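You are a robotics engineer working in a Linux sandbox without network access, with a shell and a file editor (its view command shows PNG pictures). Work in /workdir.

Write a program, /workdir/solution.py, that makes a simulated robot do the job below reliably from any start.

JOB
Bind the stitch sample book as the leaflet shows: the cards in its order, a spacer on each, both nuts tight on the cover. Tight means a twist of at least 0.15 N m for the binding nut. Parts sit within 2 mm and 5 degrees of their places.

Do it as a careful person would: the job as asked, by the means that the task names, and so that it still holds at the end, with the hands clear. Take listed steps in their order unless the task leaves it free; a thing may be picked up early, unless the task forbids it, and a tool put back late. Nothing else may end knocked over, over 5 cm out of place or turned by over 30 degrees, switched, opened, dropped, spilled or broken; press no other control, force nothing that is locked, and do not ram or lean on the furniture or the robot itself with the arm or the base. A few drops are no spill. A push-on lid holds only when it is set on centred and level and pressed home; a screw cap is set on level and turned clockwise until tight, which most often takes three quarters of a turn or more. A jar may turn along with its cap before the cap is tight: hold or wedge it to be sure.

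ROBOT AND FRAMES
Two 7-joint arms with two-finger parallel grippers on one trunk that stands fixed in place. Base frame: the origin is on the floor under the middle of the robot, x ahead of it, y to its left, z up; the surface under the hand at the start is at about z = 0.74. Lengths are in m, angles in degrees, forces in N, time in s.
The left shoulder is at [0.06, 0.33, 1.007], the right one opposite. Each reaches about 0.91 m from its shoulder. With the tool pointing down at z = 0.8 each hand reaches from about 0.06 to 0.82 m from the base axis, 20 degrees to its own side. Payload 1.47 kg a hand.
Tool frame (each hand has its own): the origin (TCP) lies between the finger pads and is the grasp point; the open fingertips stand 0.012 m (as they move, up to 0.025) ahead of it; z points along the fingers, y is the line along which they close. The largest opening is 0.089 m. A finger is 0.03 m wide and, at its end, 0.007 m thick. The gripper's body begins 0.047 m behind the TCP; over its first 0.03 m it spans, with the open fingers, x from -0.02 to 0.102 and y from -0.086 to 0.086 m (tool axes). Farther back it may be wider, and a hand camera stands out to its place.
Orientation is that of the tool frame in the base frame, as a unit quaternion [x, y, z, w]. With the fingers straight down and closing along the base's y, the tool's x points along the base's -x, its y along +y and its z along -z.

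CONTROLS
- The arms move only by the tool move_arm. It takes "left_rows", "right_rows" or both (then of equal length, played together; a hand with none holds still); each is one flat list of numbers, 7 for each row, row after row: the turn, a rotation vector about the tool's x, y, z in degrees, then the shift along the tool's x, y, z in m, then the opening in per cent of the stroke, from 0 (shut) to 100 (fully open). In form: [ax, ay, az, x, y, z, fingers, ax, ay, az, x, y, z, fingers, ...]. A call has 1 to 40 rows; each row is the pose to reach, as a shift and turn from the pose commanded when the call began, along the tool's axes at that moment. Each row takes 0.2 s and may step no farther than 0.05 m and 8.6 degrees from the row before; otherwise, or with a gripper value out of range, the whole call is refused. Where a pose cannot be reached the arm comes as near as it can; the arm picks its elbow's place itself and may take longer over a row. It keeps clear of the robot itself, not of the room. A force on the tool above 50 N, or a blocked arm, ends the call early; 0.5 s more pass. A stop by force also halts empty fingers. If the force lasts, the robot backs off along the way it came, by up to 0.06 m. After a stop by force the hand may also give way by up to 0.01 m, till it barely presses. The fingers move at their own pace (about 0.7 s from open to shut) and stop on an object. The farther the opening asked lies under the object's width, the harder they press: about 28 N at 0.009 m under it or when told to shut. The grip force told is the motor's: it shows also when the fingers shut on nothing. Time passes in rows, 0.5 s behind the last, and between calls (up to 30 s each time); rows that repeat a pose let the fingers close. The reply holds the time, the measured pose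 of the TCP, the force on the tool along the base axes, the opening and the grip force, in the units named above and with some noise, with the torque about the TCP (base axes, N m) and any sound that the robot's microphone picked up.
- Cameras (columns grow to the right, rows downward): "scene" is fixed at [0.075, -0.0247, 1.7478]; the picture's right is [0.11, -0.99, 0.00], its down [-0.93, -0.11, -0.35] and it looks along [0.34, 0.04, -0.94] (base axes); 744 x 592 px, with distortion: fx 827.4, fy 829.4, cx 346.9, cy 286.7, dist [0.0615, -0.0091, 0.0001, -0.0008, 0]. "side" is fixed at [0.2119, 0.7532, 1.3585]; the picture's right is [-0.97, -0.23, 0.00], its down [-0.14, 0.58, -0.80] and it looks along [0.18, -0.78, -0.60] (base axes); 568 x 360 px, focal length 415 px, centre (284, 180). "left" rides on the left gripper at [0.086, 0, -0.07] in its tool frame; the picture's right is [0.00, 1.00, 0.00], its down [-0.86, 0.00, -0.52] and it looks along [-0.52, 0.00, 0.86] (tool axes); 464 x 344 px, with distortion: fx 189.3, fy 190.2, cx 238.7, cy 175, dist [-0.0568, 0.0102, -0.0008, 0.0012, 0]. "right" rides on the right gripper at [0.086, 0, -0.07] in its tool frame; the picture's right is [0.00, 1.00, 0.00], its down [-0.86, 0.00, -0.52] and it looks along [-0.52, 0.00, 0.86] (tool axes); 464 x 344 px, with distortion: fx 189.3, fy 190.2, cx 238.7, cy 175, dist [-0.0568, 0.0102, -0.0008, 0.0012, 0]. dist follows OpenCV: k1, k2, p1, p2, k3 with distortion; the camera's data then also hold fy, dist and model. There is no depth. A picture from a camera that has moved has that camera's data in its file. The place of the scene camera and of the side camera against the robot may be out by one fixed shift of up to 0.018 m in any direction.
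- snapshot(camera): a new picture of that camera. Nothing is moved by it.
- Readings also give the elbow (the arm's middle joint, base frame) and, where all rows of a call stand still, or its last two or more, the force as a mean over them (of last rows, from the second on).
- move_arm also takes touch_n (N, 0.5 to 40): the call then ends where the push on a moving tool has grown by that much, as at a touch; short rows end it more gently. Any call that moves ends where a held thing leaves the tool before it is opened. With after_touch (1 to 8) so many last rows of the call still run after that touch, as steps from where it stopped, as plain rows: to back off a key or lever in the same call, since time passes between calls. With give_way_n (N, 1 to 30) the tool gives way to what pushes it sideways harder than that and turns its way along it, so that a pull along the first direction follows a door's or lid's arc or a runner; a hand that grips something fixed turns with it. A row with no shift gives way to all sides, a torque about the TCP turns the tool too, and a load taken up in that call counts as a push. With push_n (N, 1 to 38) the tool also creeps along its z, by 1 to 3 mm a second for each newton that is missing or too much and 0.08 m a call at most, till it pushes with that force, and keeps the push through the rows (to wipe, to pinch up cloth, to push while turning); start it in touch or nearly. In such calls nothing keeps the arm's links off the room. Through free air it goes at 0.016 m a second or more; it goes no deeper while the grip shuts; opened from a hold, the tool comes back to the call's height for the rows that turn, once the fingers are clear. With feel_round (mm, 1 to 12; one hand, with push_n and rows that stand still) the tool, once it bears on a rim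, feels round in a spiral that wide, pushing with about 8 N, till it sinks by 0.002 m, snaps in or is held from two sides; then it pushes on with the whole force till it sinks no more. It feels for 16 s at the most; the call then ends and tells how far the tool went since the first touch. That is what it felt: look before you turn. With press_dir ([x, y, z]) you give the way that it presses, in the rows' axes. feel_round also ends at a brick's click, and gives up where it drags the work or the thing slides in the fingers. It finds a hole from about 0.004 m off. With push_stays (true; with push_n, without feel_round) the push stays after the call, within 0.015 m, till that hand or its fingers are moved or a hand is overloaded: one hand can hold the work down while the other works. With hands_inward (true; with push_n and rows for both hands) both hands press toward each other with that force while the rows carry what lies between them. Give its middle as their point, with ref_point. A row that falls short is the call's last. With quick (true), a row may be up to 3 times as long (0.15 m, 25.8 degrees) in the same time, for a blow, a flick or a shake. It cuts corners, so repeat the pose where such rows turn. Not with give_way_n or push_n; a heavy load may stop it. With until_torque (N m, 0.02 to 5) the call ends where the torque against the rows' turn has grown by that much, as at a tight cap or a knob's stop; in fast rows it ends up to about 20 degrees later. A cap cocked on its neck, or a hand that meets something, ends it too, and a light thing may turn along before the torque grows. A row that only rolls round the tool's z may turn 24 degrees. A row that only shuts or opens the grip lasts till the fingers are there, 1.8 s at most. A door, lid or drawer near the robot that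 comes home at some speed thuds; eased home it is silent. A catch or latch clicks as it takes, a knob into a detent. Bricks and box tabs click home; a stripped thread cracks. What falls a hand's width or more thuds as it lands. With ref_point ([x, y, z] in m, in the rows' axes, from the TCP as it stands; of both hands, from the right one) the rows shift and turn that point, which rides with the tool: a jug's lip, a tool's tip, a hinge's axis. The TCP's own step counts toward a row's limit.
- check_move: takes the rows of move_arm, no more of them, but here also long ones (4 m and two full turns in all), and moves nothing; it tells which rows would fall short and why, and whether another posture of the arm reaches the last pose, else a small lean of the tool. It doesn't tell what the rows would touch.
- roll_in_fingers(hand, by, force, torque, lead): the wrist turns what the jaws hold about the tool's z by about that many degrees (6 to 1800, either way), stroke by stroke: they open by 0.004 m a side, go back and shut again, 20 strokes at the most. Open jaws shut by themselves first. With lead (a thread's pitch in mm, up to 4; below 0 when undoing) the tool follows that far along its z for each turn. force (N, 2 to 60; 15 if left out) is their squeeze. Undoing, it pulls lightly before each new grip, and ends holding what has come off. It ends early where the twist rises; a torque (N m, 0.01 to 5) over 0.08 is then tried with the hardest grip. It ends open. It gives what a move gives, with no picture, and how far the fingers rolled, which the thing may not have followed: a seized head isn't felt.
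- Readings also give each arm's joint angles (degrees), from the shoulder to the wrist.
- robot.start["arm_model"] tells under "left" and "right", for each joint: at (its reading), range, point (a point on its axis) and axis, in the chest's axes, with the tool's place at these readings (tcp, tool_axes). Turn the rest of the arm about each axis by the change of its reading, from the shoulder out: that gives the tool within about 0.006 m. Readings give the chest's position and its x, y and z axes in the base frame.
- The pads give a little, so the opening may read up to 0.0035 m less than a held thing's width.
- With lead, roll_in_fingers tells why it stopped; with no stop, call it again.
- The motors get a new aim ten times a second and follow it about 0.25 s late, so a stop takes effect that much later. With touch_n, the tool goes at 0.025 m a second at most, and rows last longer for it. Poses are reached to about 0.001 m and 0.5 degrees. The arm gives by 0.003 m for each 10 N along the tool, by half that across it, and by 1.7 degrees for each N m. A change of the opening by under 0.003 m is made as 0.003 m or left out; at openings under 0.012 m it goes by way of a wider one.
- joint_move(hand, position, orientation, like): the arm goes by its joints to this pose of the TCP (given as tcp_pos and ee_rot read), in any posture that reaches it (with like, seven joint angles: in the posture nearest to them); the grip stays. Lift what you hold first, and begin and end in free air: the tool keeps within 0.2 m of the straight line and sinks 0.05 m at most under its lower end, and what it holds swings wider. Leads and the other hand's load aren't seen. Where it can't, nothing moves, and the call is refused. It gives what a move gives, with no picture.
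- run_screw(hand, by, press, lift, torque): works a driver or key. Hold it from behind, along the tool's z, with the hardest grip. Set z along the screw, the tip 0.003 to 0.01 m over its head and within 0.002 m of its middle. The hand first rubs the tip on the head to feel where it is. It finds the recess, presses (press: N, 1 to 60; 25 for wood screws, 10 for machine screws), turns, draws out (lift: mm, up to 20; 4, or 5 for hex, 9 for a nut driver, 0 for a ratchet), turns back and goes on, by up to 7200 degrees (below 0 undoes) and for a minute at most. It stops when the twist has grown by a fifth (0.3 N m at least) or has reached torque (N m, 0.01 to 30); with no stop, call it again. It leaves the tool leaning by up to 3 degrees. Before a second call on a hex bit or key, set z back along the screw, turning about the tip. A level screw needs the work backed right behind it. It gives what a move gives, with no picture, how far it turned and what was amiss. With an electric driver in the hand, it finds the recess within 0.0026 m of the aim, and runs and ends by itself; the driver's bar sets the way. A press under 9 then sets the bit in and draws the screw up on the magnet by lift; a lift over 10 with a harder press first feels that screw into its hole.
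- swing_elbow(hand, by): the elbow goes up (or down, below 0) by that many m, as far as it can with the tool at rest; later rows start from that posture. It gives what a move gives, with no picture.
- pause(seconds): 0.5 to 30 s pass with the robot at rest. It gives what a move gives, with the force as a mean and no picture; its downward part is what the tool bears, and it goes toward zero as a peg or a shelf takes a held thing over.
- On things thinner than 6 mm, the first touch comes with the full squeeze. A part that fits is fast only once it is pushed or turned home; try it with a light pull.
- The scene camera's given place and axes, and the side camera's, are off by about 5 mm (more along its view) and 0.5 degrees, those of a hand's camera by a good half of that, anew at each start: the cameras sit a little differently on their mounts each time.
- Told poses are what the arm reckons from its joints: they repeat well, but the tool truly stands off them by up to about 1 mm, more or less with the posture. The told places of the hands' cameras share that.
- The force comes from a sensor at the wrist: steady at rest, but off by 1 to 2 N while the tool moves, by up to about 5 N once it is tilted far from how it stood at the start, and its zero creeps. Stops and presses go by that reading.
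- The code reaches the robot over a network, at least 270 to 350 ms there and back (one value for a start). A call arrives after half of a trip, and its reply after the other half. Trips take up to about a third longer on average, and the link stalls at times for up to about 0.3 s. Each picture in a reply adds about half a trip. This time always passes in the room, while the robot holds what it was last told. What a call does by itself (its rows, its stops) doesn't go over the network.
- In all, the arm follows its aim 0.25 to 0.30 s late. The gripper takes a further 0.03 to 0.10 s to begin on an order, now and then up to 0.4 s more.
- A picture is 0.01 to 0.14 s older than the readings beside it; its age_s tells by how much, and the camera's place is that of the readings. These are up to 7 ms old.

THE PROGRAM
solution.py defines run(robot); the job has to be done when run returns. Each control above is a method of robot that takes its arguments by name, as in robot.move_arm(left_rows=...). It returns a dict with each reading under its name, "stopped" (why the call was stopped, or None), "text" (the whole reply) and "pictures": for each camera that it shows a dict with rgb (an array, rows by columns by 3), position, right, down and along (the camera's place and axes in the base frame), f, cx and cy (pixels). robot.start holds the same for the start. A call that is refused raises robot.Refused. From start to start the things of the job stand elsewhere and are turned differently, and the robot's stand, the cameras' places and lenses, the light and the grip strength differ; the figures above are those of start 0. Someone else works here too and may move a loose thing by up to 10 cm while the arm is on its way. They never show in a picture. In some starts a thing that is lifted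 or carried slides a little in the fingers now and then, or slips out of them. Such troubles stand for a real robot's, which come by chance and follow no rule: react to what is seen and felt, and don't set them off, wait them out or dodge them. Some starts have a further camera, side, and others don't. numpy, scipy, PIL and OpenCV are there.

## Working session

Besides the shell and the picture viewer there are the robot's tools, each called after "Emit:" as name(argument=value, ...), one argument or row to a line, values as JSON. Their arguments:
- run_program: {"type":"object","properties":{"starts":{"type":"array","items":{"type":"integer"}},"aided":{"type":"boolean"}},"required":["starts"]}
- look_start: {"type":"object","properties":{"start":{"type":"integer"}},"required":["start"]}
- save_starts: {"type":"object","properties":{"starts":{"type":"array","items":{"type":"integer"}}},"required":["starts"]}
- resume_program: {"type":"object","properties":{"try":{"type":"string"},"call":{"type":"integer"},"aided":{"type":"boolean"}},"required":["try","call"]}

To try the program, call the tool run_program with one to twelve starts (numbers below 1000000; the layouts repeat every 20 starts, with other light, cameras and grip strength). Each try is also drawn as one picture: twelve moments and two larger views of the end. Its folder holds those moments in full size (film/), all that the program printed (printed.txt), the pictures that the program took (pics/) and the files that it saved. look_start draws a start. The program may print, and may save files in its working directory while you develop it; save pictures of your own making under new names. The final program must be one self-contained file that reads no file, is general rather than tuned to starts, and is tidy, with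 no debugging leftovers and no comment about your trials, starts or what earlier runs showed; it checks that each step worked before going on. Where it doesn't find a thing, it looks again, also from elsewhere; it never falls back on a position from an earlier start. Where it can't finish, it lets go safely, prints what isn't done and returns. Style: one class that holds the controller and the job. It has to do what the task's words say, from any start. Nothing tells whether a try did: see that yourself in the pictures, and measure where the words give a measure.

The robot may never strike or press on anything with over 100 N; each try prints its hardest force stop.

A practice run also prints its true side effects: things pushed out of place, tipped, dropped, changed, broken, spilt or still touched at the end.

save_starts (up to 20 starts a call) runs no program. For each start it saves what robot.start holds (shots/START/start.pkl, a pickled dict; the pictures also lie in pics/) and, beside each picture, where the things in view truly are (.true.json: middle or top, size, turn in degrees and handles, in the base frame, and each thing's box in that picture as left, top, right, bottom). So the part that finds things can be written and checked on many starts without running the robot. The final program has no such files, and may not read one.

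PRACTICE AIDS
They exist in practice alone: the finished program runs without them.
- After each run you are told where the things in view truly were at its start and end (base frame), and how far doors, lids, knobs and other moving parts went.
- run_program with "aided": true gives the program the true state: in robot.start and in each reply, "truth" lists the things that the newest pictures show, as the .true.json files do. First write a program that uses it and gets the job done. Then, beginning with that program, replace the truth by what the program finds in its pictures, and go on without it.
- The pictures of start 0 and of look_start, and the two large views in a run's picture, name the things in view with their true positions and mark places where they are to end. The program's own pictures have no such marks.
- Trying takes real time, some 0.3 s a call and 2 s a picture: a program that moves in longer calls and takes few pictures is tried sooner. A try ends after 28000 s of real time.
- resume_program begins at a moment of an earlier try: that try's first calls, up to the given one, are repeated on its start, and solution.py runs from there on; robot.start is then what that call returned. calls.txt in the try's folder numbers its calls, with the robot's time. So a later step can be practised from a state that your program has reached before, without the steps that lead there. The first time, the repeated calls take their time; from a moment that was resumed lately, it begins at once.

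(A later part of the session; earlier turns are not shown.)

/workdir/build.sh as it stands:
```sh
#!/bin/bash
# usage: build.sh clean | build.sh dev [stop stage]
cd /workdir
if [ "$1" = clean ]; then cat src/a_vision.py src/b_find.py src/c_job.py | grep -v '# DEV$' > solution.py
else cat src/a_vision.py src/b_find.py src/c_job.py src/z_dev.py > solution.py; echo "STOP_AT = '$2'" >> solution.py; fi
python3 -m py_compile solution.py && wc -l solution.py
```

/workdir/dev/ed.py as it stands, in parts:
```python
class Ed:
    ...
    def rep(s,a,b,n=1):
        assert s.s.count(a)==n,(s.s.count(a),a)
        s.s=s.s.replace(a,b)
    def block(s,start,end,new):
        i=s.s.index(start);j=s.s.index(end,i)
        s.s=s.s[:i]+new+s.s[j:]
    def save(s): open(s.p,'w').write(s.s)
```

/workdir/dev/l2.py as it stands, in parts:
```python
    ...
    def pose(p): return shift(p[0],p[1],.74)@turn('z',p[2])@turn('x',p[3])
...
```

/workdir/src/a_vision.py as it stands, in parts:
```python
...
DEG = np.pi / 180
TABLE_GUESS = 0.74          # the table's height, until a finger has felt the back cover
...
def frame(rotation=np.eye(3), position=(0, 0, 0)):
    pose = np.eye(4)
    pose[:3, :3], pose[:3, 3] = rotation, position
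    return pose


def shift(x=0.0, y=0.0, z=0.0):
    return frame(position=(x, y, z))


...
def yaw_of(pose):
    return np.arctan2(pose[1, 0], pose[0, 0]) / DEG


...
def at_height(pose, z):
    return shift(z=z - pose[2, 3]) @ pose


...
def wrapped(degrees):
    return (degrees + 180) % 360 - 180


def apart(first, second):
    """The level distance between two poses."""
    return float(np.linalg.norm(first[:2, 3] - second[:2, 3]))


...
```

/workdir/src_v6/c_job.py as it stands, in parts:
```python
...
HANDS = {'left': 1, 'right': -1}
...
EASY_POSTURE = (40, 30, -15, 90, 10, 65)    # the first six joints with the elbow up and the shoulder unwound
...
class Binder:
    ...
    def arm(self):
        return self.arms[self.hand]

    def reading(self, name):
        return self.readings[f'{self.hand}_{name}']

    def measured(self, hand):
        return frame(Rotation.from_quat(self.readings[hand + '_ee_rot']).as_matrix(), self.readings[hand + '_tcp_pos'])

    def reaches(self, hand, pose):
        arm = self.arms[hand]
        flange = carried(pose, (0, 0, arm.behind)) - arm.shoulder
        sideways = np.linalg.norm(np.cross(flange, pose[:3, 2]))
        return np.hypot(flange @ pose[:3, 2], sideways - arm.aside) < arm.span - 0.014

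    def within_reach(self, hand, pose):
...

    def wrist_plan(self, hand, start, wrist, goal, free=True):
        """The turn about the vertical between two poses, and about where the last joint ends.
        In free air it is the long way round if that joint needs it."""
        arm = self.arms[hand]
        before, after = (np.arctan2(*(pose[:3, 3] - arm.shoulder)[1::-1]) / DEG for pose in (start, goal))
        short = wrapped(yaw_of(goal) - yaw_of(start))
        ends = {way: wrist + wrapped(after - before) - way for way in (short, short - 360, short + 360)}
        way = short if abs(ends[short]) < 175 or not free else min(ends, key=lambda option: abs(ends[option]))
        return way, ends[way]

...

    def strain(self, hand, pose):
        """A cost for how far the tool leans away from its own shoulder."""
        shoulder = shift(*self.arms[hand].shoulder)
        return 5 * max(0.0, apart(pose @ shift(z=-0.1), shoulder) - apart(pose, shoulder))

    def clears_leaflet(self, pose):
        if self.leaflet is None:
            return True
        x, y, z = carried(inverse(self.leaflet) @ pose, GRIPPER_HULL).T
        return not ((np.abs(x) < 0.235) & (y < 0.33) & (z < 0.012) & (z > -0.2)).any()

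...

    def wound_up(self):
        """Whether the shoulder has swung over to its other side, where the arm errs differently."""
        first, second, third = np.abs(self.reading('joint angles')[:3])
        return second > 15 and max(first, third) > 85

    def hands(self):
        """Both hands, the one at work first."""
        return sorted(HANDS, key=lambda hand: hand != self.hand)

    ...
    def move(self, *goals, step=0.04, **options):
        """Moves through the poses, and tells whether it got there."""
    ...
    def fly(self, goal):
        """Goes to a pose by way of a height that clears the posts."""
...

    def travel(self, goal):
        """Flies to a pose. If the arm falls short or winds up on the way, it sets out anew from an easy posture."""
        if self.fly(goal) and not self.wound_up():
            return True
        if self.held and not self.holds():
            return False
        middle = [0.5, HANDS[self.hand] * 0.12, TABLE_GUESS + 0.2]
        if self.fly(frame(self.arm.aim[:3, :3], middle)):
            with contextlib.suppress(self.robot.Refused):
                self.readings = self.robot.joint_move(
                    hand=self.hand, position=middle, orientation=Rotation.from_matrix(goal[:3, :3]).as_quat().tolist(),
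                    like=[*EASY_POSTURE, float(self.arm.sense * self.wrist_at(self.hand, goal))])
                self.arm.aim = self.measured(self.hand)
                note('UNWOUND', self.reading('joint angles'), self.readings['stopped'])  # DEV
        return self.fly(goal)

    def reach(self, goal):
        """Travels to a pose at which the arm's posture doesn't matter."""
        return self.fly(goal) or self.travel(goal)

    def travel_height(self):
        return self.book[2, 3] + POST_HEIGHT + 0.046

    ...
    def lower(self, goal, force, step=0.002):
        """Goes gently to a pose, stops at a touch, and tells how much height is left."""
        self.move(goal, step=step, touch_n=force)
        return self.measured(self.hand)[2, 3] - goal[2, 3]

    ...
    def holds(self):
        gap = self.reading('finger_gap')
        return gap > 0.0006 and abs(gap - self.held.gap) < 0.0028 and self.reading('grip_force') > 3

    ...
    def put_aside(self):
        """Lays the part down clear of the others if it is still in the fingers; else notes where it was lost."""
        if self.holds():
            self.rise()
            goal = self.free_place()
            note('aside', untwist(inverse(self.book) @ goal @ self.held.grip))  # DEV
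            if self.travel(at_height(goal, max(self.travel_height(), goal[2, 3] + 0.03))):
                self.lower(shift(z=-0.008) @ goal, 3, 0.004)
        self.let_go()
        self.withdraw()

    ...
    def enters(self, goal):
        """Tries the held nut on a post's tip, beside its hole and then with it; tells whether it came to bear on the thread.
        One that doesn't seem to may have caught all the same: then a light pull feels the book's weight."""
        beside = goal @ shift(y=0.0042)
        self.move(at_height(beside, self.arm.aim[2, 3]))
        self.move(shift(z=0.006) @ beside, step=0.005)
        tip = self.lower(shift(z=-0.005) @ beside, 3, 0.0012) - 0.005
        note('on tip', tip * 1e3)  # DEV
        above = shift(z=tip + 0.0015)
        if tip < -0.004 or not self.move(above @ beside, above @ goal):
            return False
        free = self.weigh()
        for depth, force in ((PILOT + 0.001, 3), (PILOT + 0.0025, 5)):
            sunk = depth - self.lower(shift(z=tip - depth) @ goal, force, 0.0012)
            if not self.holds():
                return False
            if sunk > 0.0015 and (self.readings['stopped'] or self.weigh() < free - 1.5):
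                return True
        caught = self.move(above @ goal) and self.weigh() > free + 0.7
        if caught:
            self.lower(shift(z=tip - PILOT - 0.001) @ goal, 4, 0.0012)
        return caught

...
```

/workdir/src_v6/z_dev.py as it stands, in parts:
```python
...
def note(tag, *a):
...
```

```bash
cd /workdir && python3 - <<'E'
import sys; sys.path.insert(0,'dev')
from ed import Ed
e=Ed('src/c_job.py')
e.rep('''    def wrist_plan(self, hand, start, wrist, goal, free=True):''','''    def bearing(self, hand, pose):
        """The direction in which a pose lies from a shoulder."""
        return np.arctan2(*(pose[:3, 3] - self.arms[hand].shoulder)[1::-1]) / DEG

    def wrist_plan(self, hand, start, wrist, goal, free=True):''')
e.rep('''        arm = self.arms[hand]
        before, after = (np.arctan2(*(pose[:3, 3] - arm.shoulder)[1::-1]) / DEG for pose in (start, goal))
        short = wrapped(yaw_of(goal) - yaw_of(start))
        ends = {way: wrist + wrapped(after - before) - way for way in (short, short - 360, short + 360)}
''','''        swing, short = wrapped(self.bearing(hand, goal) - self.bearing(hand, start)), wrapped(yaw_of(goal) - yaw_of(start))
        ends = {way: wrist + swing - way for way in (short, short - 360, short + 360)}
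''')
e.block('    def strain(','    def clears_leaflet(','''    def strain(self, hand, pose):
        """A cost for how far the tool points back toward its own shoulder, or steeply away from it."""
        shoulder = shift(*self.arms[hand].shoulder)
        back = apart(pose @ shift(z=-0.1), shoulder) - apart(pose, shoulder)
        return max(0.0, 5 * back, -40 * (back + 0.05))

''')
e.block('    def wound_up(','    def hands(','''    def wound_up(self):
        """Whether the shoulder or the wrist has swung over to its other side, where the arm errs and reaches differently."""
        first, second, third, _, _, sixth, _ = self.reading('joint angles')
        return sixth < 0 or abs(second) > 15 and max(abs(first), abs(third)) > 85

''')
e.block('    def travel(self, goal):','    def reach(self, goal):','''    def unwind(self, goal):
        """Takes the hand into free air, and there the arm into an easy posture with the tool turned as for a goal."""
        middle = frame(self.arm.aim[:3, :3], (0.5, HANDS[self.hand] * 0.12, TABLE_GUESS + 0.2))
        if not self.fly(middle):
            self.readings = self.robot.swing_elbow(hand=self.hand, by=0.3)
            self.fly(middle)
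        if self.arm.aim[2, 3] > self.travel_height() + 0.03:
            wrist = self.arm.sense * wrapped(self.bearing(self.hand, goal) - yaw_of(goal))
            self.readings = self.robot.joint_move(
                hand=self.hand, position=middle[:3, 3].tolist(), like=[*EASY_POSTURE, float(wrist)],
                orientation=Rotation.from_matrix(goal[:3, :3]).as_quat().tolist())
            self.arm.aim = self.measured(self.hand)
            note('UNWOUND', self.reading('joint angles'), self.readings['stopped'])  # DEV

    def travel(self, goal):
        """Flies to a pose. If the arm falls short or winds up on the way, it sets out anew from an easy posture."""
        if self.fly(goal) and not self.wound_up():
            return True
        if self.held and not self.holds():
            return False
        with contextlib.suppress(self.robot.Refused):
            self.unwind(goal)
        return self.fly(goal)

''')
e.rep('''            if self.travel(at_height(goal, max(self.travel_height(), goal[2, 3] + 0.03))):
                self.lower(shift(z=-0.008) @ goal, 3, 0.004)''','''            if self.reach(at_height(goal, max(self.travel_height(), goal[2, 3] + 0.03))):
                self.lower(shift(z=-0.008) @ goal, 3, 0.004)''')
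e.rep('''        self.move(at_height(beside, self.arm.aim[2, 3]))
        self.move(shift(z=0.006) @ beside, step=0.005)
        tip =''','''        if not (self.move(at_height(beside, self.arm.aim[2, 3])) and self.move(shift(z=0.006) @ beside, step=0.005)):
            return False
        tip =''')
e.save()
E
grep -n "UNWOUND" runs/02[1-4]*/trace.txt | awk '{print $2,$3,$4,$5,$6,$7,$8,$9}' | tr -d '()' | awk '{printf "%d %d %d %d %d %d %d %s | ", $1,$2,$3,$4,$5,$6,$7,$8} END{print NR}' | cut -c1-2500; cat exp/f1.py
```

```text
22 4 3 115 0 59 25 None | 2 5 23 115 -2 59 -152 None | 24 5 1 115 0 59 25 None | 21 4 3 115 0 59 25 None | 3 5 22 115 -2 59 -152 None | 24 5 1 115 0 59 25 None | 11 4 14 116 -1 59 -153 None | 26 4 -1 115 0 59 25 None | 27 5 -1 115 0 59 -64 None | 25 5 0 115 0 59 25 None | 17 4 7 115 0 59 116 None | 2 5 23 115 -2 59 -152 None | 17 5 8 115 -1 59 -153 None | 25 4 0 115 0 59 25 None | 23 4 2 115 0 59 25 None | 8 5 17 115 -1 59 -153 None | 24 4 1 116 0 59 25 None | 19 2 1 120 14 53 -77 None | 46 2 -26 120 15 53 -77 None | 25 2 -4 120 14 53 -77 None | 39 2 -18 120 14 53 -77 None | 26 2 -5 120 14 53 -76 None | 2 5 23 115 -2 59 27 None | 43 7 -16 112 -3 63 -61 None | 26 4 -1 115 0 59 -64 None | 26 4 0 115 0 59 -64 None | 27 5 -2 115 0 59 24 None | 22 4 2 115 0 59 25 None | 27 4 -2 116 0 59 25 None | 23 4 2 115 0 59 -2 None | -5 5 31 115 -3 59 27 None | 26 4 0 115 0 59 -65 None | 24 4 0 115 0 59 -64 None | 28 4 -2 115 0 59 25 None | 27 4 -1 115 0 59 25 None | 52 5 -27 115 3 59 -67 None | 16 4 8 115 0 59 -63 None | 23 4 2 116 0 59 25 None | 14 4 11 115 -1 59 -151 None | 1 5 24 115 -2 59 -152 None | 44 5 -19 115 2 59 114 None | 33 4 -7 115 0 59 -64 None | 23 4 2 115 0 59 -64 None | -7 -10 36 142 -44 20 -106 None | 46 5 -21 115 2 59 114 None | 1 5 24 115 -2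 59 -152 None | 32 4 -6 115 0 59 24 None | 40 1 -13 121 -2 51 27 None | -5 11 54 123 114 -39 94 None | -79 -27 95 114 30 66 3 None | 23 4 2 115 0 59 -64 None | 51


class Flipper(Binder):
    def upend(self, which):
        for n in range(6):
            plan = cheapest(map(self.plan, [p for p in self.known(NUT) if apart(p.pose, which) < 0.15]))
            self.use(plan.hand)
            fits = self.inspect(plan)
            if not fits:
                return
            part = fits[0]
            which = part.pose
            print('EXP upend', n, 'zz %.2f' % part.pose[2, 2], 't%.0f' % self.readings['clock'])
            if part.pose[2, 2] < -0.9:
                return
            part.pose = part.pose @ KNOB @ turn('x', 180) @ inverse(KNOB)
            part.stray = True
            if tilt_of(part.pose) < 20:
                plan = self.plan(part)
            else:
                real = nut_grasps
                def picky(p):
                    for g in real(p):
                        grip = inverse(g.pose) @ p.pose
                        g.cost += 0.1 * abs(np.arctan2(grip[0, 2], -grip[2, 2]) / DEG - 60)
                        yield g
                globals()['nut_grasps'] = picky
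                plan = self.plan(part)
                globals()['nut_grasps'] = real
            self.use(plan.hand)
            if self.reach_round(plan):
                self.grip(plan)
                self.withdraw()
                if tilt_of(part.pose) >= 20:
                    self.held.grip = self.held.grip @ KNOB @ inverse(self.held.grip @ KNOB) @ self.held.grip @ KNOB @ inverse(KNOB)
                    globals()['LEAN'] = 60
                self.put_aside()
                globals()['LEAN'] = 24
                which = self.loose[-1].pose
            else:
                self.withdraw()

    def lay(self, colour):
        pass

    def fasten(self):
        nuts = sorted(self.seek(NUT, None, 2), key=lambda p: p.pose[1, 3])
        for first in nuts[:2]:
            others = [p for p in self.loose if p.shape is NUT and p is not first]
            self.loose = [p for p in self.loose if p.shape is not NUT] + [first]
            self.upend(first.pose)
            which = self.loose[-1].pose
            for n in range(8):
                near = [p for p in self.known(NUT) if apart(p.pose, which) < 0.15]
                if not near:
                    print('EXP lost')
                    break
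                plan = cheapest(map(self.plan, near))
                self.use(plan.hand)
                fits = self.inspect(plan)
                if not fits:
                    print('EXP not seen')
                    break
                plan = self.plan(fits[0])
                print('EXP recover', n, plan.hand, 'zz %.2f' % fits[0].pose[2, 2], np.round(fits[0].pose[:3, 3], 3), 't%.0f' % self.readings['clock'], 'A' * bool(plan.awkward) + 'S' * bool(plan.shallow) + 'B' * bool(plan.blocked))
                if not plan.awkward:
                    break
                self.use(plan.hand)
                self.take(plan)
                which = self.loose[-1].pose
            self.loose = [p for p in self.loose if p.shape is not NUT] + others
        raise RuntimeError('experiment over')

make = Flipper
```

```bash
cd /workdir && ./build.sh dev ''; (echo 'SEED=4; P_FLAT=0.12; P_NUT=0.6; P_UP=0.4'; cat exp/d2.py) >> solution.py
```

```text
1972 solution.py
```

Emit:
run_program(
  starts=[100,104,112,113,102,107,108,110,115,116,118,119],
)

```text
start 100: the program ran to its end; ended at 1014 s after 442 calls; force stops 0; side effects: none; picture: runs/028_start100/film.png
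truly, at the start (base frame, m): sample card middle [0.348, -0.275, 0.758], turned -90.0 degrees; spacer strip middle [0.38, 0.12, 0.756], turned 0.0 degrees; sample card middle [0.548, 0.295, 0.758], turned -90.0 degrees; spacer strip middle [0.38, 0.065, 0.756], turned 0.0 degrees; sample card middle [0.548, -0.275, 0.758], turned -90.0 degrees; spacer strip middle [0.38, 0.01, 0.756], turned 0.0 degrees; sample card middle [0.348, 0.295, 0.758], turned -90.0 degrees; spacer strip middle [0.38, -0.045, 0.756], turned 0.0 degrees; sample card middle [0.448, 0.295, 0.758], turned -90.0 degrees; spacer strip middle [0.38, -0.1, 0.756], turned 0.0 degrees; front cover middle [0.448, -0.275, 0.756], turned -90.0 degrees; binding nut middle [0.604, 0.235, 0.752], turned -105.0 degrees; binding nut middle [0.335, -0.134, 0.752], turned -99.0 degrees; book parts board middle [0.448, 0.01, 0.747], turned -90.0 degrees; back cover middle [0.523, 0.01, 0.768], turned -90.0 degrees; sample book leaflet middle [0.747, -0.022, 0.873], turned -90.0 degrees
truly, at the end (base frame, m): sample card middle [0.523, 0.009, 0.753], turned -91.0 degrees; spacer strip middle [0.543, 0.01, 0.76], turned 89.0 degrees; sample card middle [0.523, 0.01, 0.759], turned -91.0 degrees; spacer strip middle [0.543, 0.009, 0.772], turned 89.0 degrees; sample card middle [0.524, 0.01, 0.765], turned -91.0 degrees; spacer strip middle [0.543, 0.01, 0.778], turned 90.0 degrees; sample card middle [0.523, 0.009, 0.771], turned -91.0 degrees; spacer strip middle [0.543, 0.01, 0.766], turned -91.0 degrees; sample card middle [0.523, 0.01, 0.777], turned -90.0 degrees; spacer strip middle [0.543, 0.01, 0.754], turned -91.0 degrees; front cover middle [0.524, 0.01, 0.781], turned -91.0 degrees; binding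 nut middle [0.544, 0.06, 0.789], turned -133.0 degrees; binding nut middle [0.543, -0.04, 0.789], turned -163.0 degrees
The book is bound and both nuts are tight.
wall 2038.6531116962433 epoch 1798185418.1532724

start 104: the program ran to its end; ended at 1600 s after 721 calls; force stops 0; side effects: none; picture: runs/028_start104/film.png
truly, at the start (base frame, m): sample card middle [0.298, -0.375, 0.758], turned -90.0 degrees; spacer strip middle [0.33, 0.02, 0.756], turned 0.0 degrees; sample card middle [0.498, 0.195, 0.758], turned -90.0 degrees; spacer strip middle [0.33, -0.035, 0.756], turned 0.0 degrees; sample card middle [0.498, -0.375, 0.758], turned -90.0 degrees; spacer strip middle [0.33, -0.09, 0.756], turned 0.0 degrees; sample card middle [0.298, 0.195, 0.758], turned -90.0 degrees; spacer strip middle [0.33, -0.145, 0.756], turned 0.0 degrees; sample card middle [0.398, 0.195, 0.758], turned -90.0 degrees; spacer strip middle [0.33, -0.2, 0.756], turned 0.0 degrees; front cover middle [0.398, -0.375, 0.756], turned -90.0 degrees; binding nut middle [0.566, 0.14, 0.747], turned -35.0 degrees; binding nut middle [0.33, -0.27, 0.752], turned 144.0 degrees; book parts board middle [0.398, -0.09, 0.747], turned -90.0 degrees; back cover middle [0.473, -0.09, 0.768], turned -90.0 degrees; sample book leaflet middle [0.716, -0.139, 0.873], turned -80.0 degrees
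truly, at the end (base frame, m): sample card middle [0.474, -0.09, 0.753], turned -90.0 degrees; spacer strip middle [0.493, -0.09, 0.76], turned -90.0 degrees; sample card middle [0.473, -0.089, 0.759], turned -90.0 degrees; spacer strip middle [0.493, -0.089, 0.778], turned -90.0 degrees; sample card middle [0.473, -0.09, 0.765], turned -90.0 degrees; spacer strip middle [0.494, -0.09, 0.772], turned 90.0 degrees; sample card middle [0.474, -0.089, 0.771], turned -91.0 degrees; spacer strip middle [0.494, -0.09, 0.766], turned 90.0 degrees; sample card middle [0.473, -0.09, 0.777], turned -90.0 degrees; spacer strip middle [0.493, -0.09, 0.754], turned 90.0 degrees; front cover middle [0.474, -0.089, 0.781], turned -90.0 degrees; binding nut middle [0.494, -0.04, 0.789], turned 154.0 degrees; binding nut middle [0.493, -0.14, 0.789], turned 108.0 degrees; teal stitched napkin middle [0.586, 0.502, 0.741], its own corners [[0.718, 0.381, 0.741], [0.709, 0.625, 0.742], [0.462, 0.618, 0.741], [0.471, 0.374, 0.743]], 100% lying open; book parts board middle [0.398, -0.09, 0.747], turned -90.0 degrees; back cover middle [0.473, -0.09, 0.768], turned -91.0 degrees
EXP upend 0 zz 1.00 t1271
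EXP upend 1 zz 1.00 t1309
EXP upend 2 zz 0.01 t1342
EXP upend 3 zz -1.00 t1378
The book is bound and both nuts are tight.
wall 2883.113448381424 epoch 1798185485.9503102

start 112: the program ran to its end; ended at 942 s after 415 calls; force stops 0; side effects: none; picture: runs/028_start112/film.png
truly, at the start (base frame, m): sample card middle [0.398, -0.275, 0.758], turned -90.0 degrees; spacer strip middle [0.43, 0.12, 0.756], turned 0.0 degrees; sample card middle [0.598, 0.295, 0.758], turned -90.0 degrees; spacer strip middle [0.43, 0.065, 0.756], turned 0.0 degrees; sample card middle [0.598, -0.275, 0.758], turned -90.0 degrees; spacer strip middle [0.43, 0.01, 0.756], turned 0.0 degrees; sample card middle [0.398, 0.295, 0.758], turned -90.0 degrees; spacer strip middle [0.43, -0.045, 0.756], turned 0.0 degrees; sample card middle [0.498, 0.295, 0.758], turned -90.0 degrees; spacer strip middle [0.43, -0.1, 0.756], turned 0.0 degrees; front cover middle [0.498, -0.275, 0.756], turned -90.0 degrees; binding nut middle [0.652, 0.027, 0.752], turned -78.0 degrees; binding nut middle [0.641, -0.159, 0.752], turned 105.0 degrees; book parts board middle [0.498, 0.01, 0.747], turned -90.0 degrees; back cover middle [0.573, 0.01, 0.768], turned -90.0 degrees; sample book leaflet middle [0.796, 0.077, 0.873], turned -87.0 degrees
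truly, at the end (base frame, m): sample card middle [0.573, 0.01, 0.753], turned -90.0 degrees; spacer strip middle [0.593, 0.009, 0.76], turned 90.0 degrees; sample card middle [0.573, 0.01, 0.759], turned -90.0 degrees; spacer strip middle [0.593, 0.01, 0.772], turned 90.0 degrees; sample card middle [0.574, 0.009, 0.765], turned -90.0 degrees; spacer strip middle [0.593, 0.01, 0.778], turned 90.0 degrees; sample card middle [0.573, 0.01, 0.771], turned -90.0 degrees; spacer strip middle [0.593, 0.009, 0.766], turned -90.0 degrees; sample card middle [0.574, 0.01, 0.777], turned -90.0 degrees; spacer strip middle [0.593, 0.009, 0.754], turned -90.0 degrees; front cover middle [0.574, 0.01, 0.781], turned -90.0 degrees; binding nut middle [0.594, 0.06, 0.789], turned 152.0 degrees; binding nut middle [0.593, -0.04, 0.789], turned 84.0 degrees
The book is bound and both nuts are tight.
wall 1930.900809288025 epoch 1798185416.7190862

start 113: the program ran to its end; ended at 838 s after 372 calls; force stops 0; side effects: none; picture: runs/028_start113/film.png
truly, at the start (base frame, m): sample card middle [0.298, -0.225, 0.758], turned -90.0 degrees; spacer strip middle [0.33, 0.17, 0.756], turned 0.0 degrees; sample card middle [0.498, 0.345, 0.758], turned -90.0 degrees; spacer strip middle [0.33, 0.115, 0.756], turned 0.0 degrees; sample card middle [0.498, -0.225, 0.758], turned -90.0 degrees; spacer strip middle [0.33, 0.06, 0.756], turned 0.0 degrees; sample card middle [0.298, 0.345, 0.758], turned -90.0 degrees; spacer strip middle [0.33, 0.005, 0.756], turned 0.0 degrees; sample card middle [0.398, 0.345, 0.758], turned -90.0 degrees; spacer strip middle [0.33, -0.05, 0.756], turned 0.0 degrees; front cover middle [0.398, -0.225, 0.756],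 turned -90.0 degrees; binding nut middle [0.596, 0.272, 0.746], turned -10.0 degrees; binding nut middle [0.523, -0.104, 0.752], turned -172.0 degrees; book parts board middle [0.398, 0.06, 0.747], turned -90.0 degrees; back cover middle [0.473, 0.06, 0.768], turned -90.0 degrees; sample book leaflet middle [0.722, 0.018, 0.873], turned -88.0 degrees
truly, at the end (base frame, m): sample card middle [0.473, 0.06, 0.753], turned -89.0 degrees; spacer strip middle [0.493, 0.061, 0.76], turned 91.0 degrees; sample card middle [0.473, 0.06, 0.759], turned -89.0 degrees; spacer strip middle [0.493, 0.06, 0.772], turned 91.0 degrees; sample card middle [0.473, 0.06, 0.765], turned -89.0 degrees; spacer strip middle [0.494, 0.06, 0.778], turned 90.0 degrees; sample card middle [0.474, 0.061, 0.771], turned -89.0 degrees; spacer strip middle [0.494, 0.061, 0.766], turned -89.0 degrees; sample card middle [0.474, 0.06, 0.777], turned -89.0 degrees; spacer strip middle [0.494, 0.06, 0.754], turned -89.0 degrees; front cover middle [0.474, 0.06, 0.781], turned -89.0 degrees; binding nut middle [0.494, 0.01, 0.789], turned -59.0 degrees; binding nut middle [0.493, 0.11, 0.789], turned 140.0 degrees; book parts board middle [0.398, 0.06, 0.747], turned -90.0 degrees; back cover middle [0.473, 0.06, 0.768], turned -89.0 degrees
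The book is bound and both nuts are tight.
wall 1784.0600306987762 epoch 1798185485.3049955

start 102: the program ran to its end; ended at 942 s after 411 calls; force stops 0; side effects: none; picture: runs/028_start102/film.png
truly, at the start (base frame, m): sample card middle [0.398, -0.375, 0.758], turned -90.0 degrees; spacer strip middle [0.43, 0.02, 0.756], turned 0.0 degrees; sample card middle [0.598, 0.195, 0.758], turned -90.0 degrees; spacer strip middle [0.43, -0.035, 0.756], turned 0.0 degrees; sample card middle [0.598, -0.375, 0.758], turned -90.0 degrees; spacer strip middle [0.43, -0.09, 0.756], turned 0.0 degrees; sample card middle [0.398, 0.195, 0.758], turned -90.0 degrees; spacer strip middle [0.43, -0.145, 0.756], turned 0.0 degrees; sample card middle [0.498, 0.195, 0.758], turned -90.0 degrees; spacer strip middle [0.43, -0.2, 0.756], turned 0.0 degrees; front cover middle [0.498, -0.375, 0.756], turned -90.0 degrees; binding nut middle [0.665, 0.117, 0.749], turned 150.0 degrees; binding nut middle [0.398, -0.257, 0.752], turned 63.0 degrees; book parts board middle [0.498, -0.09, 0.747], turned -90.0 degrees; back cover middle [0.573, -0.09, 0.768], turned -90.0 degrees
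truly, at the end (base frame, m): sample card middle [0.573, -0.09, 0.753], turned -90.0 degrees; spacer strip middle [0.594, -0.09, 0.76], turned -90.0 degrees; sample card middle [0.574, -0.09, 0.759], turned -90.0 degrees; spacer strip middle [0.593, -0.09, 0.772], turned -90.0 degrees; sample card middle [0.573, -0.091, 0.765], turned -90.0 degrees; spacer strip middle [0.593, -0.09, 0.778], turned -90.0 degrees; sample card middle [0.573, -0.09, 0.771], turned -89.0 degrees; spacer strip middle [0.593, -0.091, 0.766], turned -90.0 degrees; sample card middle [0.573, -0.091, 0.777], turned -90.0 degrees; spacer strip middle [0.593, -0.09, 0.754], turned -90.0 degrees; front cover middle [0.574, -0.09, 0.781], turned -90.0 degrees; binding nut middle [0.593, -0.04, 0.789], turned 150.0 degrees; binding nut middle [0.593, -0.14, 0.789], turned 19.0 degrees; book parts board middle [0.498, -0.09, 0.747], turned -90.0 degrees
EXP upend 0 zz 0.73 t704
EXP upend 1 zz -1.00 t742
The book is bound and both nuts are tight.
wall 1849.3817992210388 epoch 1798185450.4215758

start 107: the program ran to its end; ended at 1162 s after 514 calls; force stops 0; side effects: none; picture: runs/028_start107/film.png
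truly, at the start (base frame, m): sample card middle [0.398, -0.325, 0.758], turned -90.0 degrees; spacer strip middle [0.43, 0.07, 0.756], turned 0.0 degrees; sample card middle [0.598, 0.245, 0.758], turned -90.0 degrees; spacer strip middle [0.43, 0.015, 0.756], turned 0.0 degrees; sample card middle [0.598, -0.325, 0.758], turned -90.0 degrees; spacer strip middle [0.43, -0.04, 0.756], turned 0.0 degrees; sample card middle [0.398, 0.245, 0.758], turned -90.0 degrees; spacer strip middle [0.43, -0.095, 0.756], turned 0.0 degrees; sample card middle [0.498, 0.245, 0.758], turned -90.0 degrees; spacer strip middle [0.43, -0.15, 0.756], turned 0.0 degrees; front cover middle [0.498, -0.325, 0.756], turned -90.0 degrees; binding nut middle [0.638, 0.103, 0.752], turned 37.0 degrees; binding nut middle [0.646, -0.213, 0.752], turned 67.0 degrees; book parts board middle [0.498, -0.04, 0.747], turned -90.0 degrees; back cover middle [0.573, -0.04, 0.768], turned -90.0 degrees; sample book leaflet middle [0.82, -0.121, 0.873], turned -92.0 degrees
truly, at the end (base frame, m): sample card middle [0.574, -0.04, 0.753], turned -90.0 degrees; spacer strip middle [0.594, -0.04, 0.76], turned -90.0 degrees; sample card middle [0.574, -0.04, 0.759], turned -90.0 degrees; spacer strip middle [0.594, -0.04, 0.772], turned -90.0 degrees; sample card middle [0.574, -0.04, 0.765], turned -90.0 degrees; spacer strip middle [0.594, -0.04, 0.778], turned -90.0 degrees; sample card middle [0.574, -0.04, 0.771], turned -90.0 degrees; spacer strip middle [0.594, -0.04, 0.766], turned -90.0 degrees; sample card middle [0.574, -0.039, 0.777], turned -90.0 degrees; spacer strip middle [0.594, -0.04, 0.754], turned -90.0 degrees; front cover middle [0.574, -0.04, 0.781], turned -90.0 degrees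; binding nut middle [0.594, 0.01, 0.789], turned -12.0 degrees; binding nut middle [0.594, -0.09, 0.789], turned -67.0 degrees
The book is bound and both nuts are tight.
wall 2152.917092561722 epoch 1798185448.1999545

start 108: the program ran to its end; ended at 1263 s after 547 calls; force stops 0; side effects: none; picture: runs/028_start108/film.png
truly, at the start (base frame, m): sample card middle [0.398, -0.325, 0.758], turned -90.0 degrees; spacer strip middle [0.43, 0.07, 0.756], turned 0.0 degrees; sample card middle [0.598, 0.245, 0.758], turned -90.0 degrees; spacer strip middle [0.43, 0.015, 0.756], turned 0.0 degrees; sample card middle [0.598, -0.325, 0.758], turned -90.0 degrees; spacer strip middle [0.43, -0.04, 0.756], turned 0.0 degrees; sample card middle [0.398, 0.245, 0.758], turned -90.0 degrees; spacer strip middle [0.43, -0.095, 0.756], turned 0.0 degrees; sample card middle [0.498, 0.245, 0.758], turned -90.0 degrees; spacer strip middle [0.43, -0.15, 0.756], turned 0.0 degrees; front cover middle [0.498, -0.325, 0.756], turned -90.0 degrees; binding nut middle [0.631, 0.108, 0.752], turned 89.0 degrees; binding nut middle [0.324, -0.025, 0.746], turned 64.0 degrees; book parts board middle [0.498, -0.04, 0.747], turned -90.0 degrees; sample book leaflet middle [0.808, -0.12, 0.873], turned -93.0 degrees; back cover middle [0.573, -0.04, 0.768], turned -90.0 degrees
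truly, at the end (base frame, m): sample card middle [0.573, -0.04, 0.753], turned -90.0 degrees; spacer strip middle [0.594, -0.041, 0.778], turned -90.0 degrees; sample card middle [0.574, -0.04, 0.759], turned -90.0 degrees; spacer strip middle [0.594, -0.04, 0.772], turned -90.0 degrees; sample card middle [0.574, -0.041, 0.765], turned -90.0 degrees; spacer strip middle [0.594, -0.04, 0.766], turned -90.0 degrees; sample card middle [0.574, -0.04, 0.771], turned -90.0 degrees; spacer strip middle [0.593, -0.041, 0.76], turned -90.0 degrees; sample card middle [0.574, -0.04, 0.777], turned -90.0 degrees; spacer strip middle [0.594, -0.04, 0.754], turned -89.0 degrees; front cover middle [0.574, -0.041, 0.781], turned -90.0 degrees; binding nut middle [0.594, -0.09, 0.789], turned 40.0 degrees; binding nut middle [0.593, 0.01, 0.789], turned -117.0 degrees
The book is bound and both nuts are tight.
wall 2363.0373265743256 epoch 1798185449.1682887

start 110: the program ran to its end; ended at 885 s after 387 calls; force stops 0; side effects: none; picture: runs/028_start110/film.png
truly, at the start (base frame, m): sample card middle [0.348, -0.275, 0.758], turned -90.0 degrees; spacer strip middle [0.38, 0.12, 0.756], turned 0.0 degrees; sample card middle [0.548, 0.295, 0.758], turned -90.0 degrees; spacer strip middle [0.38, 0.065, 0.756], turned 0.0 degrees; sample card middle [0.548, -0.275, 0.758], turned -90.0 degrees; spacer strip middle [0.38, 0.01, 0.756], turned 0.0 degrees; sample card middle [0.348, 0.295, 0.758], turned -90.0 degrees; spacer strip middle [0.38, -0.045, 0.756], turned 0.0 degrees; sample card middle [0.448, 0.295, 0.758], turned -90.0 degrees; spacer strip middle [0.38, -0.1, 0.756], turned 0.0 degrees; front cover middle [0.448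, -0.275, 0.756], turned -90.0 degrees; binding nut middle [0.619, 0.073, 0.747], turned 120.0 degrees; binding nut middle [0.587, -0.142, 0.752], turned 41.0 degrees; book parts board middle [0.448, 0.01, 0.747], turned -90.0 degrees; back cover middle [0.523, 0.01, 0.768], turned -90.0 degrees; sample book leaflet middle [0.77, -0.048, 0.873], turned -87.0 degrees
truly, at the end (base frame, m): sample card middle [0.523, 0.01, 0.753], turned -90.0 degrees; spacer strip middle [0.543, 0.01, 0.76], turned 90.0 degrees; sample card middle [0.523, 0.01, 0.759], turned -90.0 degrees; spacer strip middle [0.543, 0.01, 0.772], turned 90.0 degrees; sample card middle [0.523, 0.01, 0.765], turned -90.0 degrees; spacer strip middle [0.543, 0.01, 0.778], turned 90.0 degrees; sample card middle [0.523, 0.011, 0.771], turned -90.0 degrees; spacer strip middle [0.543, 0.01, 0.766], turned -91.0 degrees; sample card middle [0.524, 0.011, 0.777], turned -90.0 degrees; spacer strip middle [0.542, 0.011, 0.754], turned -90.0 degrees; front cover middle [0.524, 0.01, 0.781], turned -90.0 degrees; binding nut middle [0.543, 0.06, 0.789], turned -27.0 degrees; binding nut middle [0.543, -0.04, 0.789], turned -8.0 degrees
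The book is bound and both nuts are tight.
wall 1775.0282835960388 epoch 1798185442.8310723

start 115: the program ran to its end; ended at 1353 s after 611 calls; force stops 0; side effects: none; picture: runs/028_start115/film.png
truly, at the start (base frame, m): sample card middle [0.298, -0.325, 0.758], turned -90.0 degrees; spacer strip middle [0.33, 0.07, 0.756], turned 0.0 degrees; sample card middle [0.498, 0.245, 0.758], turned -90.0 degrees; spacer strip middle [0.33, 0.015, 0.756], turned 0.0 degrees; sample card middle [0.498, -0.325, 0.758], turned -90.0 degrees; spacer strip middle [0.33, -0.04, 0.756], turned 0.0 degrees; sample card middle [0.298, 0.245, 0.758], turned -90.0 degrees; spacer strip middle [0.33, -0.095, 0.756], turned 0.0 degrees; sample card middle [0.398, 0.245, 0.758], turned -90.0 degrees; spacer strip middle [0.33, -0.15, 0.756], turned 0.0 degrees; front cover middle [0.398, -0.325, 0.756], turned -90.0 degrees; binding nut middle [0.588, -0.023, 0.746], turned 124.0 degrees; binding nut middle [0.568, -0.143, 0.747], turned 78.0 degrees; back cover middle [0.473, -0.04, 0.768], turned -90.0 degrees; book parts board middle [0.398, -0.04, 0.747], turned -90.0 degrees; sample book leaflet middle [0.718, -0.04, 0.873], turned -90.0 degrees
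truly, at the end (base frame, m): sample card middle [0.473, -0.04, 0.753], turned -90.0 degrees; spacer strip middle [0.493, -0.039, 0.76], turned -90.0 degrees; sample card middle [0.474, -0.039, 0.759], turned -90.0 degrees; spacer strip middle [0.494, -0.039, 0.772], turned -90.0 degrees; sample card middle [0.474, -0.039, 0.765], turned -91.0 degrees; spacer strip middle [0.494, -0.039, 0.778], turned -90.0 degrees; sample card middle [0.473, -0.04, 0.771], turned -90.0 degrees; spacer strip middle [0.494, -0.039, 0.766], turned 89.0 degrees; sample card middle [0.473, -0.039, 0.777], turned -90.0 degrees; spacer strip middle [0.494, -0.04, 0.754], turned -90.0 degrees; front cover middle [0.474, -0.04, 0.781], turned -90.0 degrees; binding nut middle [0.494, 0.011, 0.789], turned 107.0 degrees; binding nut middle [0.493, -0.089, 0.789], turned 65.0 degrees; teal stitched napkin middle [0.586, 0.552, 0.741], its own corners [[0.718, 0.431, 0.741], [0.709, 0.675, 0.742], [0.462, 0.668, 0.741], [0.471, 0.424, 0.743]], 100% lying open; book parts board middle [0.398, -0.04, 0.747], turned -90.0 degrees
EXP upend 0 zz 1.00 t805
EXP upend 1 zz 1.00 t840
EXP upend 2 zz 0.00 t876
EXP upend 3 zz -1.00 t908
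EXP upend 0 zz 0.00 t1068
EXP upend 1 zz 1.00 t1088
EXP upend 2 zz 0.01 t1128
EXP upend 3 zz -1.00 t1161
The book is bound and both nuts are tight.
wall 2441.9977836608887 epoch 1798185418.005415

start 116: the program ran to its end; ended at 990 s after 433 calls; force stops 0; side effects: none; picture: runs/028_start116/film.png
truly, at the start (base frame, m): sample card middle [0.348, -0.375, 0.758], turned -90.0 degrees; spacer strip middle [0.38, 0.02, 0.756], turned 0.0 degrees; sample card middle [0.548, 0.195, 0.758], turned -90.0 degrees; spacer strip middle [0.38, -0.035, 0.756], turned 0.0 degrees; sample card middle [0.548, -0.375, 0.758], turned -90.0 degrees; spacer strip middle [0.38, -0.09, 0.756], turned 0.0 degrees; sample card middle [0.348, 0.195, 0.758], turned -90.0 degrees; spacer strip middle [0.38, -0.145, 0.756], turned 0.0 degrees; sample card middle [0.448, 0.195, 0.758], turned -90.0 degrees; spacer strip middle [0.38, -0.2, 0.756], turned 0.0 degrees; front cover middle [0.448, -0.375, 0.756], turned -90.0 degrees; binding nut middle [0.592, -0.075, 0.752], turned -163.0 degrees; binding nut middle [0.483, -0.234, 0.752], turned -107.0 degrees; book parts board middle [0.448, -0.09, 0.747], turned -90.0 degrees; back cover middle [0.523, -0.09, 0.768], turned -90.0 degrees; sample book leaflet middle [0.771, -0.101, 0.873], turned -100.0 degrees
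truly, at the end (base frame, m): sample card middle [0.523, -0.09, 0.753], turned -89.0 degrees; spacer strip middle [0.543, -0.089, 0.76], turned -89.0 degrees; sample card middle [0.522, -0.09, 0.759], turned -89.0 degrees; spacer strip middle [0.543, -0.09, 0.778], turned -90.0 degrees; sample card middle [0.523, -0.09, 0.765], turned -89.0 degrees; spacer strip middle [0.543, -0.09, 0.772], turned 91.0 degrees; sample card middle [0.523, -0.09, 0.771], turned -90.0 degrees; spacer strip middle [0.543, -0.09, 0.766], turned 91.0 degrees; sample card middle [0.523, -0.089, 0.777], turned -89.0 degrees; spacer strip middle [0.543, -0.09, 0.754], turned 91.0 degrees; front cover middle [0.523, -0.09, 0.781], turned -89.0 degrees; binding nut middle [0.543, -0.14, 0.789], turned 148.0 degrees; binding nut middle [0.542, -0.04, 0.789], turned -159.0 degrees; book parts board middle [0.448, -0.09, 0.747], turned -90.0 degrees; teal stitched napkin middle [0.636, 0.502, 0.741], its own corners [[0.768, 0.38, 0.741], [0.759, 0.624, 0.742], [0.513, 0.618, 0.741], [0.521, 0.374, 0.743]], 100% lying open; back cover middle [0.523, -0.09, 0.768], turned -90.0 degrees
The book is bound and both nuts are tight.
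wall 1981.0267901420593 epoch 1798185485.2759476

start 118: the program ran to its end; ended at 1311 s after 571 calls; force stops 0; side effects: none; picture: runs/028_start118/film.png
truly, at the start (base frame, m): sample card middle [0.448, -0.275, 0.758], turned -90.0 degrees; spacer strip middle [0.48, 0.12, 0.756], turned 0.0 degrees; sample card middle [0.648, 0.295, 0.758], turned -90.0 degrees; spacer strip middle [0.48, 0.065, 0.756], turned 0.0 degrees; sample card middle [0.648, -0.275, 0.758], turned -90.0 degrees; spacer strip middle [0.48, 0.01, 0.756], turned 0.0 degrees; sample card middle [0.448, 0.295, 0.758], turned -90.0 degrees; spacer strip middle [0.48, -0.045, 0.756], turned 0.0 degrees; sample card middle [0.548, 0.295, 0.758], turned -90.0 degrees; spacer strip middle [0.48, -0.1, 0.756], turned 0.0 degrees; front cover middle [0.548, -0.275, 0.756], turned -90.0 degrees; binding nut middle [0.714, 0.033, 0.75], turned -117.0 degrees; binding nut middle [0.679, -0.161, 0.752], turned -21.0 degrees; book parts board middle [0.548, 0.01, 0.747], turned -90.0 degrees; back cover middle [0.623, 0.01, 0.768], turned -90.0 degrees
truly, at the end (base frame, m): sample card middle [0.623, 0.01, 0.753], turned -91.0 degrees; spacer strip middle [0.644, 0.01, 0.772], turned 89.0 degrees; sample card middle [0.623, 0.01, 0.759], turned -91.0 degrees; spacer strip middle [0.644, 0.01, 0.76], turned -91.0 degrees; sample card middle [0.623, 0.01, 0.765], turned -90.0 degrees; spacer strip middle [0.644, 0.01, 0.778], turned 89.0 degrees; sample card middle [0.623, 0.011, 0.771], turned -91.0 degrees; spacer strip middle [0.644, 0.01, 0.766], turned -91.0 degrees; sample card middle [0.623, 0.011, 0.777], turned -90.0 degrees; spacer strip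 middle [0.643, 0.01, 0.754], turned -91.0 degrees; front cover middle [0.623, 0.011, 0.781], turned -90.0 degrees; binding nut middle [0.643, -0.04, 0.789], turned 153.0 degrees; binding nut middle [0.644, 0.06, 0.789], turned 98.0 degrees
EXP upend 0 zz 1.00 t829
EXP upend 1 zz 0.74 t861
EXP upend 2 zz -1.00 t901
The book is bound and both nuts are tight.
wall 2454.9955718517303 epoch 1798185417.0440185

start 119: the program ran to its end; ended at 1061 s after 488 calls; force stops 0; side effects: none; picture: runs/028_start119/film.png
truly, at the start (base frame, m): sample card middle [0.298, -0.425, 0.758], turned -90.0 degrees; spacer strip middle [0.33, -0.03, 0.756], turned 0.0 degrees; sample card middle [0.498, 0.145, 0.758], turned -90.0 degrees; spacer strip middle [0.33, -0.085, 0.756], turned 0.0 degrees; sample card middle [0.498, -0.425, 0.758], turned -90.0 degrees; spacer strip middle [0.33, -0.14, 0.756], turned 0.0 degrees; sample card middle [0.298, 0.145, 0.758], turned -90.0 degrees; spacer strip middle [0.33, -0.195, 0.756], turned 0.0 degrees; sample card middle [0.398, 0.145, 0.758], turned -90.0 degrees; spacer strip middle [0.33, -0.25, 0.756], turned 0.0 degrees; front cover middle [0.398, -0.425, 0.756], turned -90.0 degrees; binding nut middle [0.553, -0.055, 0.752], turned -15.0 degrees; binding nut middle [0.385, -0.285, 0.752], turned -8.0 degrees; back cover middle [0.473, -0.14, 0.768], turned -90.0 degrees; book parts board middle [0.398, -0.14, 0.747], turned -90.0 degrees; sample book leaflet middle [0.71, -0.154, 0.873], turned -96.0 degrees
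truly, at the end (base frame, m): sample card middle [0.474, -0.14, 0.753], turned -90.0 degrees; spacer strip middle [0.494, -0.14, 0.772], turned -90.0 degrees; sample card middle [0.473, -0.14, 0.759], turned -90.0 degrees; spacer strip middle [0.494, -0.14, 0.778], turned 90.0 degrees; sample card middle [0.474, -0.14, 0.765], turned -90.0 degrees; spacer strip middle [0.494, -0.139, 0.766], turned -90.0 degrees; sample card middle [0.474, -0.139, 0.771], turned -90.0 degrees; spacer strip middle [0.494, -0.14, 0.76], turned -90.0 degrees; sample card middle [0.473, -0.14, 0.777], turned -90.0 degrees; spacer strip middle [0.494, -0.14, 0.754], turned 90.0 degrees; front cover middle [0.474, -0.14, 0.781], turned -90.0 degrees; binding nut middle [0.494, -0.09, 0.789], turned 63.0 degrees; binding nut middle [0.494, -0.19, 0.789], turned -68.0 degrees; book parts board middle [0.398, -0.14, 0.747], turned -90.0 degrees; teal stitched napkin middle [0.586, 0.452, 0.741], its own corners [[0.718, 0.331, 0.741], [0.709, 0.575, 0.742], [0.462, 0.568, 0.741], [0.471, 0.324, 0.743]], 100% lying open; back cover middle [0.474, -0.14, 0.768], turned -90.0 degrees
EXP upend 0 zz 1.00 t808
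EXP upend 1 zz 0.00 t842
EXP upend 2 zz 0.00 t862
EXP upend 3 zz -1.00 t895
The book is bound and both nuts are tight.
wall 2096.8440120220184 epoch 1798185480.1336763
```

View /workdir/runs/028_start115/film.png

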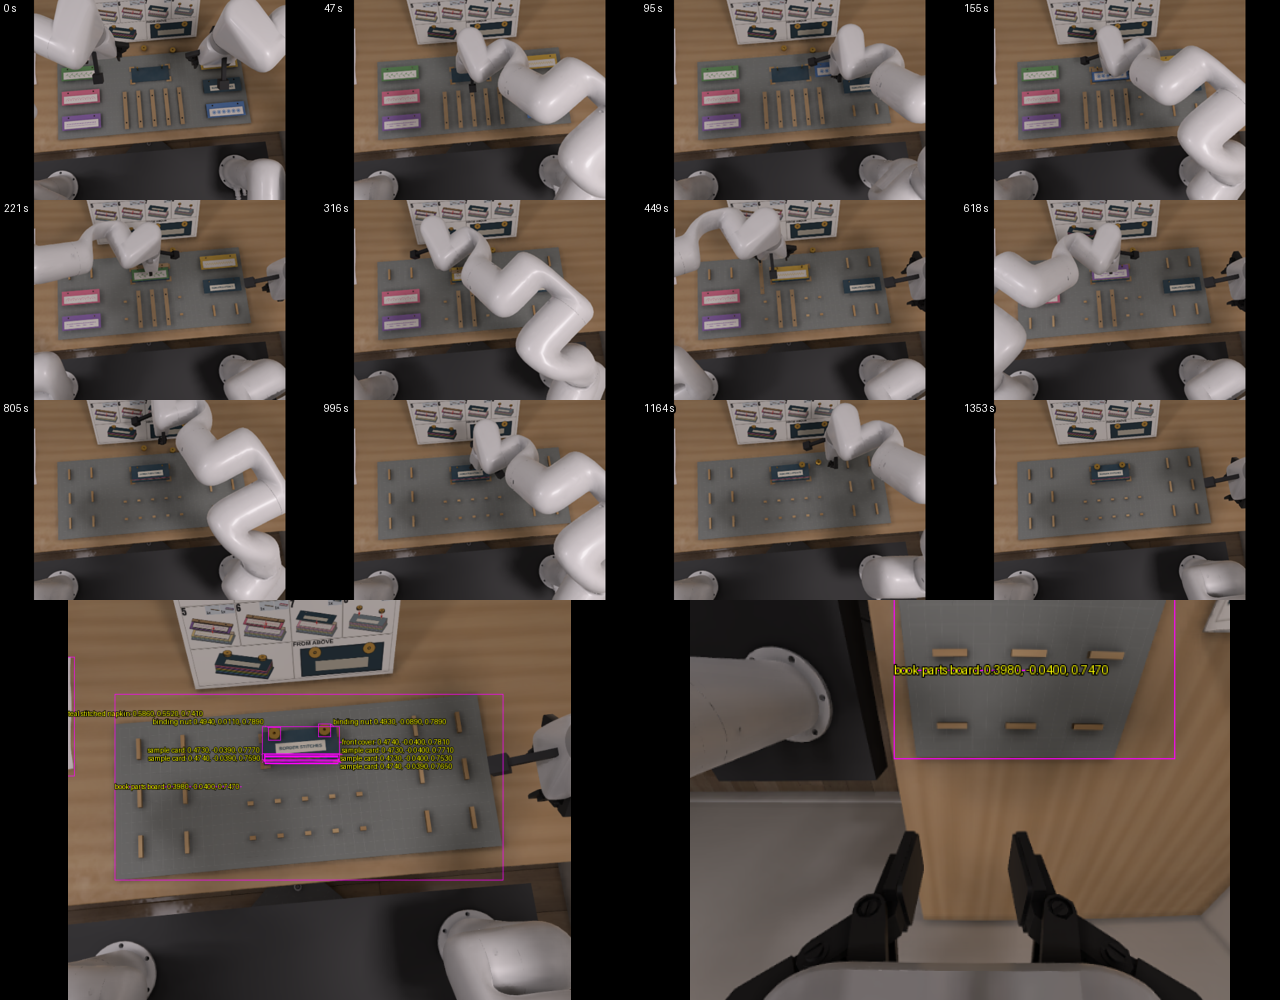

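```bash
cd /workdir && cp -r src src_v7 && for r in runs/028_start*; do echo "$r drops $(grep -c INJECTED $r/trace.txt) astray $(grep -c ASTRAY $r/trace.txt) unwound $(grep -c UNWOUND $r/trace.txt) ref $(grep -c REFERENCE $r/trace.txt) push $(grep -c '^push' $r/trace.txt) aside $(grep -c '^aside' $r/trace.txt) maxF $(grep -o 'F([^)]*)' $r/trace.txt | tr -d 'F()' | awk '{f=sqrt($1^2+$2^2+$3^2); if(f>m)m=f} END{print m}')"; done; grep -h ASTRAY runs/028_start*/trace.txt | cut -c1-330 | head -20; ./build.sh clean; awk 'length>125{print FILENAME":"FNR": "length}' solution.py | wc -l;  awk 'length>130{print FNR": "length": "$0}' solution.py; python3 -m pyflakes solution.py 2>&1 | head
```

```text
runs/028_start100 drops 2 astray 0 unwound 0 ref 0 push 2 aside 2 maxF 3.40588
runs/028_start102 drops 1 astray 0 unwound 2 ref 0 push 0 aside 2 maxF 3.17175
runs/028_start104 drops 4 astray 0 unwound 3 ref 1 push 4 aside 9 maxF 8.92917
runs/028_start107 drops 3 astray 0 unwound 0 ref 0 push 1 aside 5 maxF 2.86182
runs/028_start108 drops 2 astray 0 unwound 1 ref 1 push 3 aside 4 maxF 3.28329
runs/028_start110 drops 1 astray 0 unwound 0 ref 0 push 0 aside 2 maxF 4.48776
runs/028_start112 drops 3 astray 0 unwound 0 ref 1 push 0 aside 1 maxF 3.14006
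runs/028_start113 drops 0 astray 0 unwound 1 ref 2 push 0 aside 0 maxF 5.06458
runs/028_start115 drops 1 astray 0 unwound 1 ref 1 push 2 aside 9 maxF 3.64692
runs/028_start116 drops 3 astray 0 unwound 0 ref 0 push 0 aside 2 maxF 4.58039
runs/028_start118 drops 3 astray 0 unwound 0 ref 1 push 1 aside 4 maxF 3.08869
runs/028_start119 drops 2 astray 0 unwound 2 ref 1 push 1 aside 4 maxF 4.34971
1857 solution.py
11
581: 132:         guess = likeliest([view], shape, variations(pose @ turn('z', half), steps(5, 1), steps(4, 1), yaw=steps(1.5, 1.5)), 1, 1)[0]
1416: 132:                 self.fixtures = np.vstack([self.fixtures, *(carried(inverse(self.book) @ part.pose, rest) for rest in shape.rests)])
1604: 132:                 if pose is not None and tilt_of(pose) < 3 and pose[2, 3] < seat[2, 3] + clear - 0.003 and apart(pose, seat) < 0.003:
1637: 134:                 self.move(*(shift(dx * MM, dy * MM) @ bearing for dx, dy in ((1, 1), (-1, 1), (-1, -1), (1, -1), (0, 0))), step=0.001)
python3.13: No module named pyflakes
```

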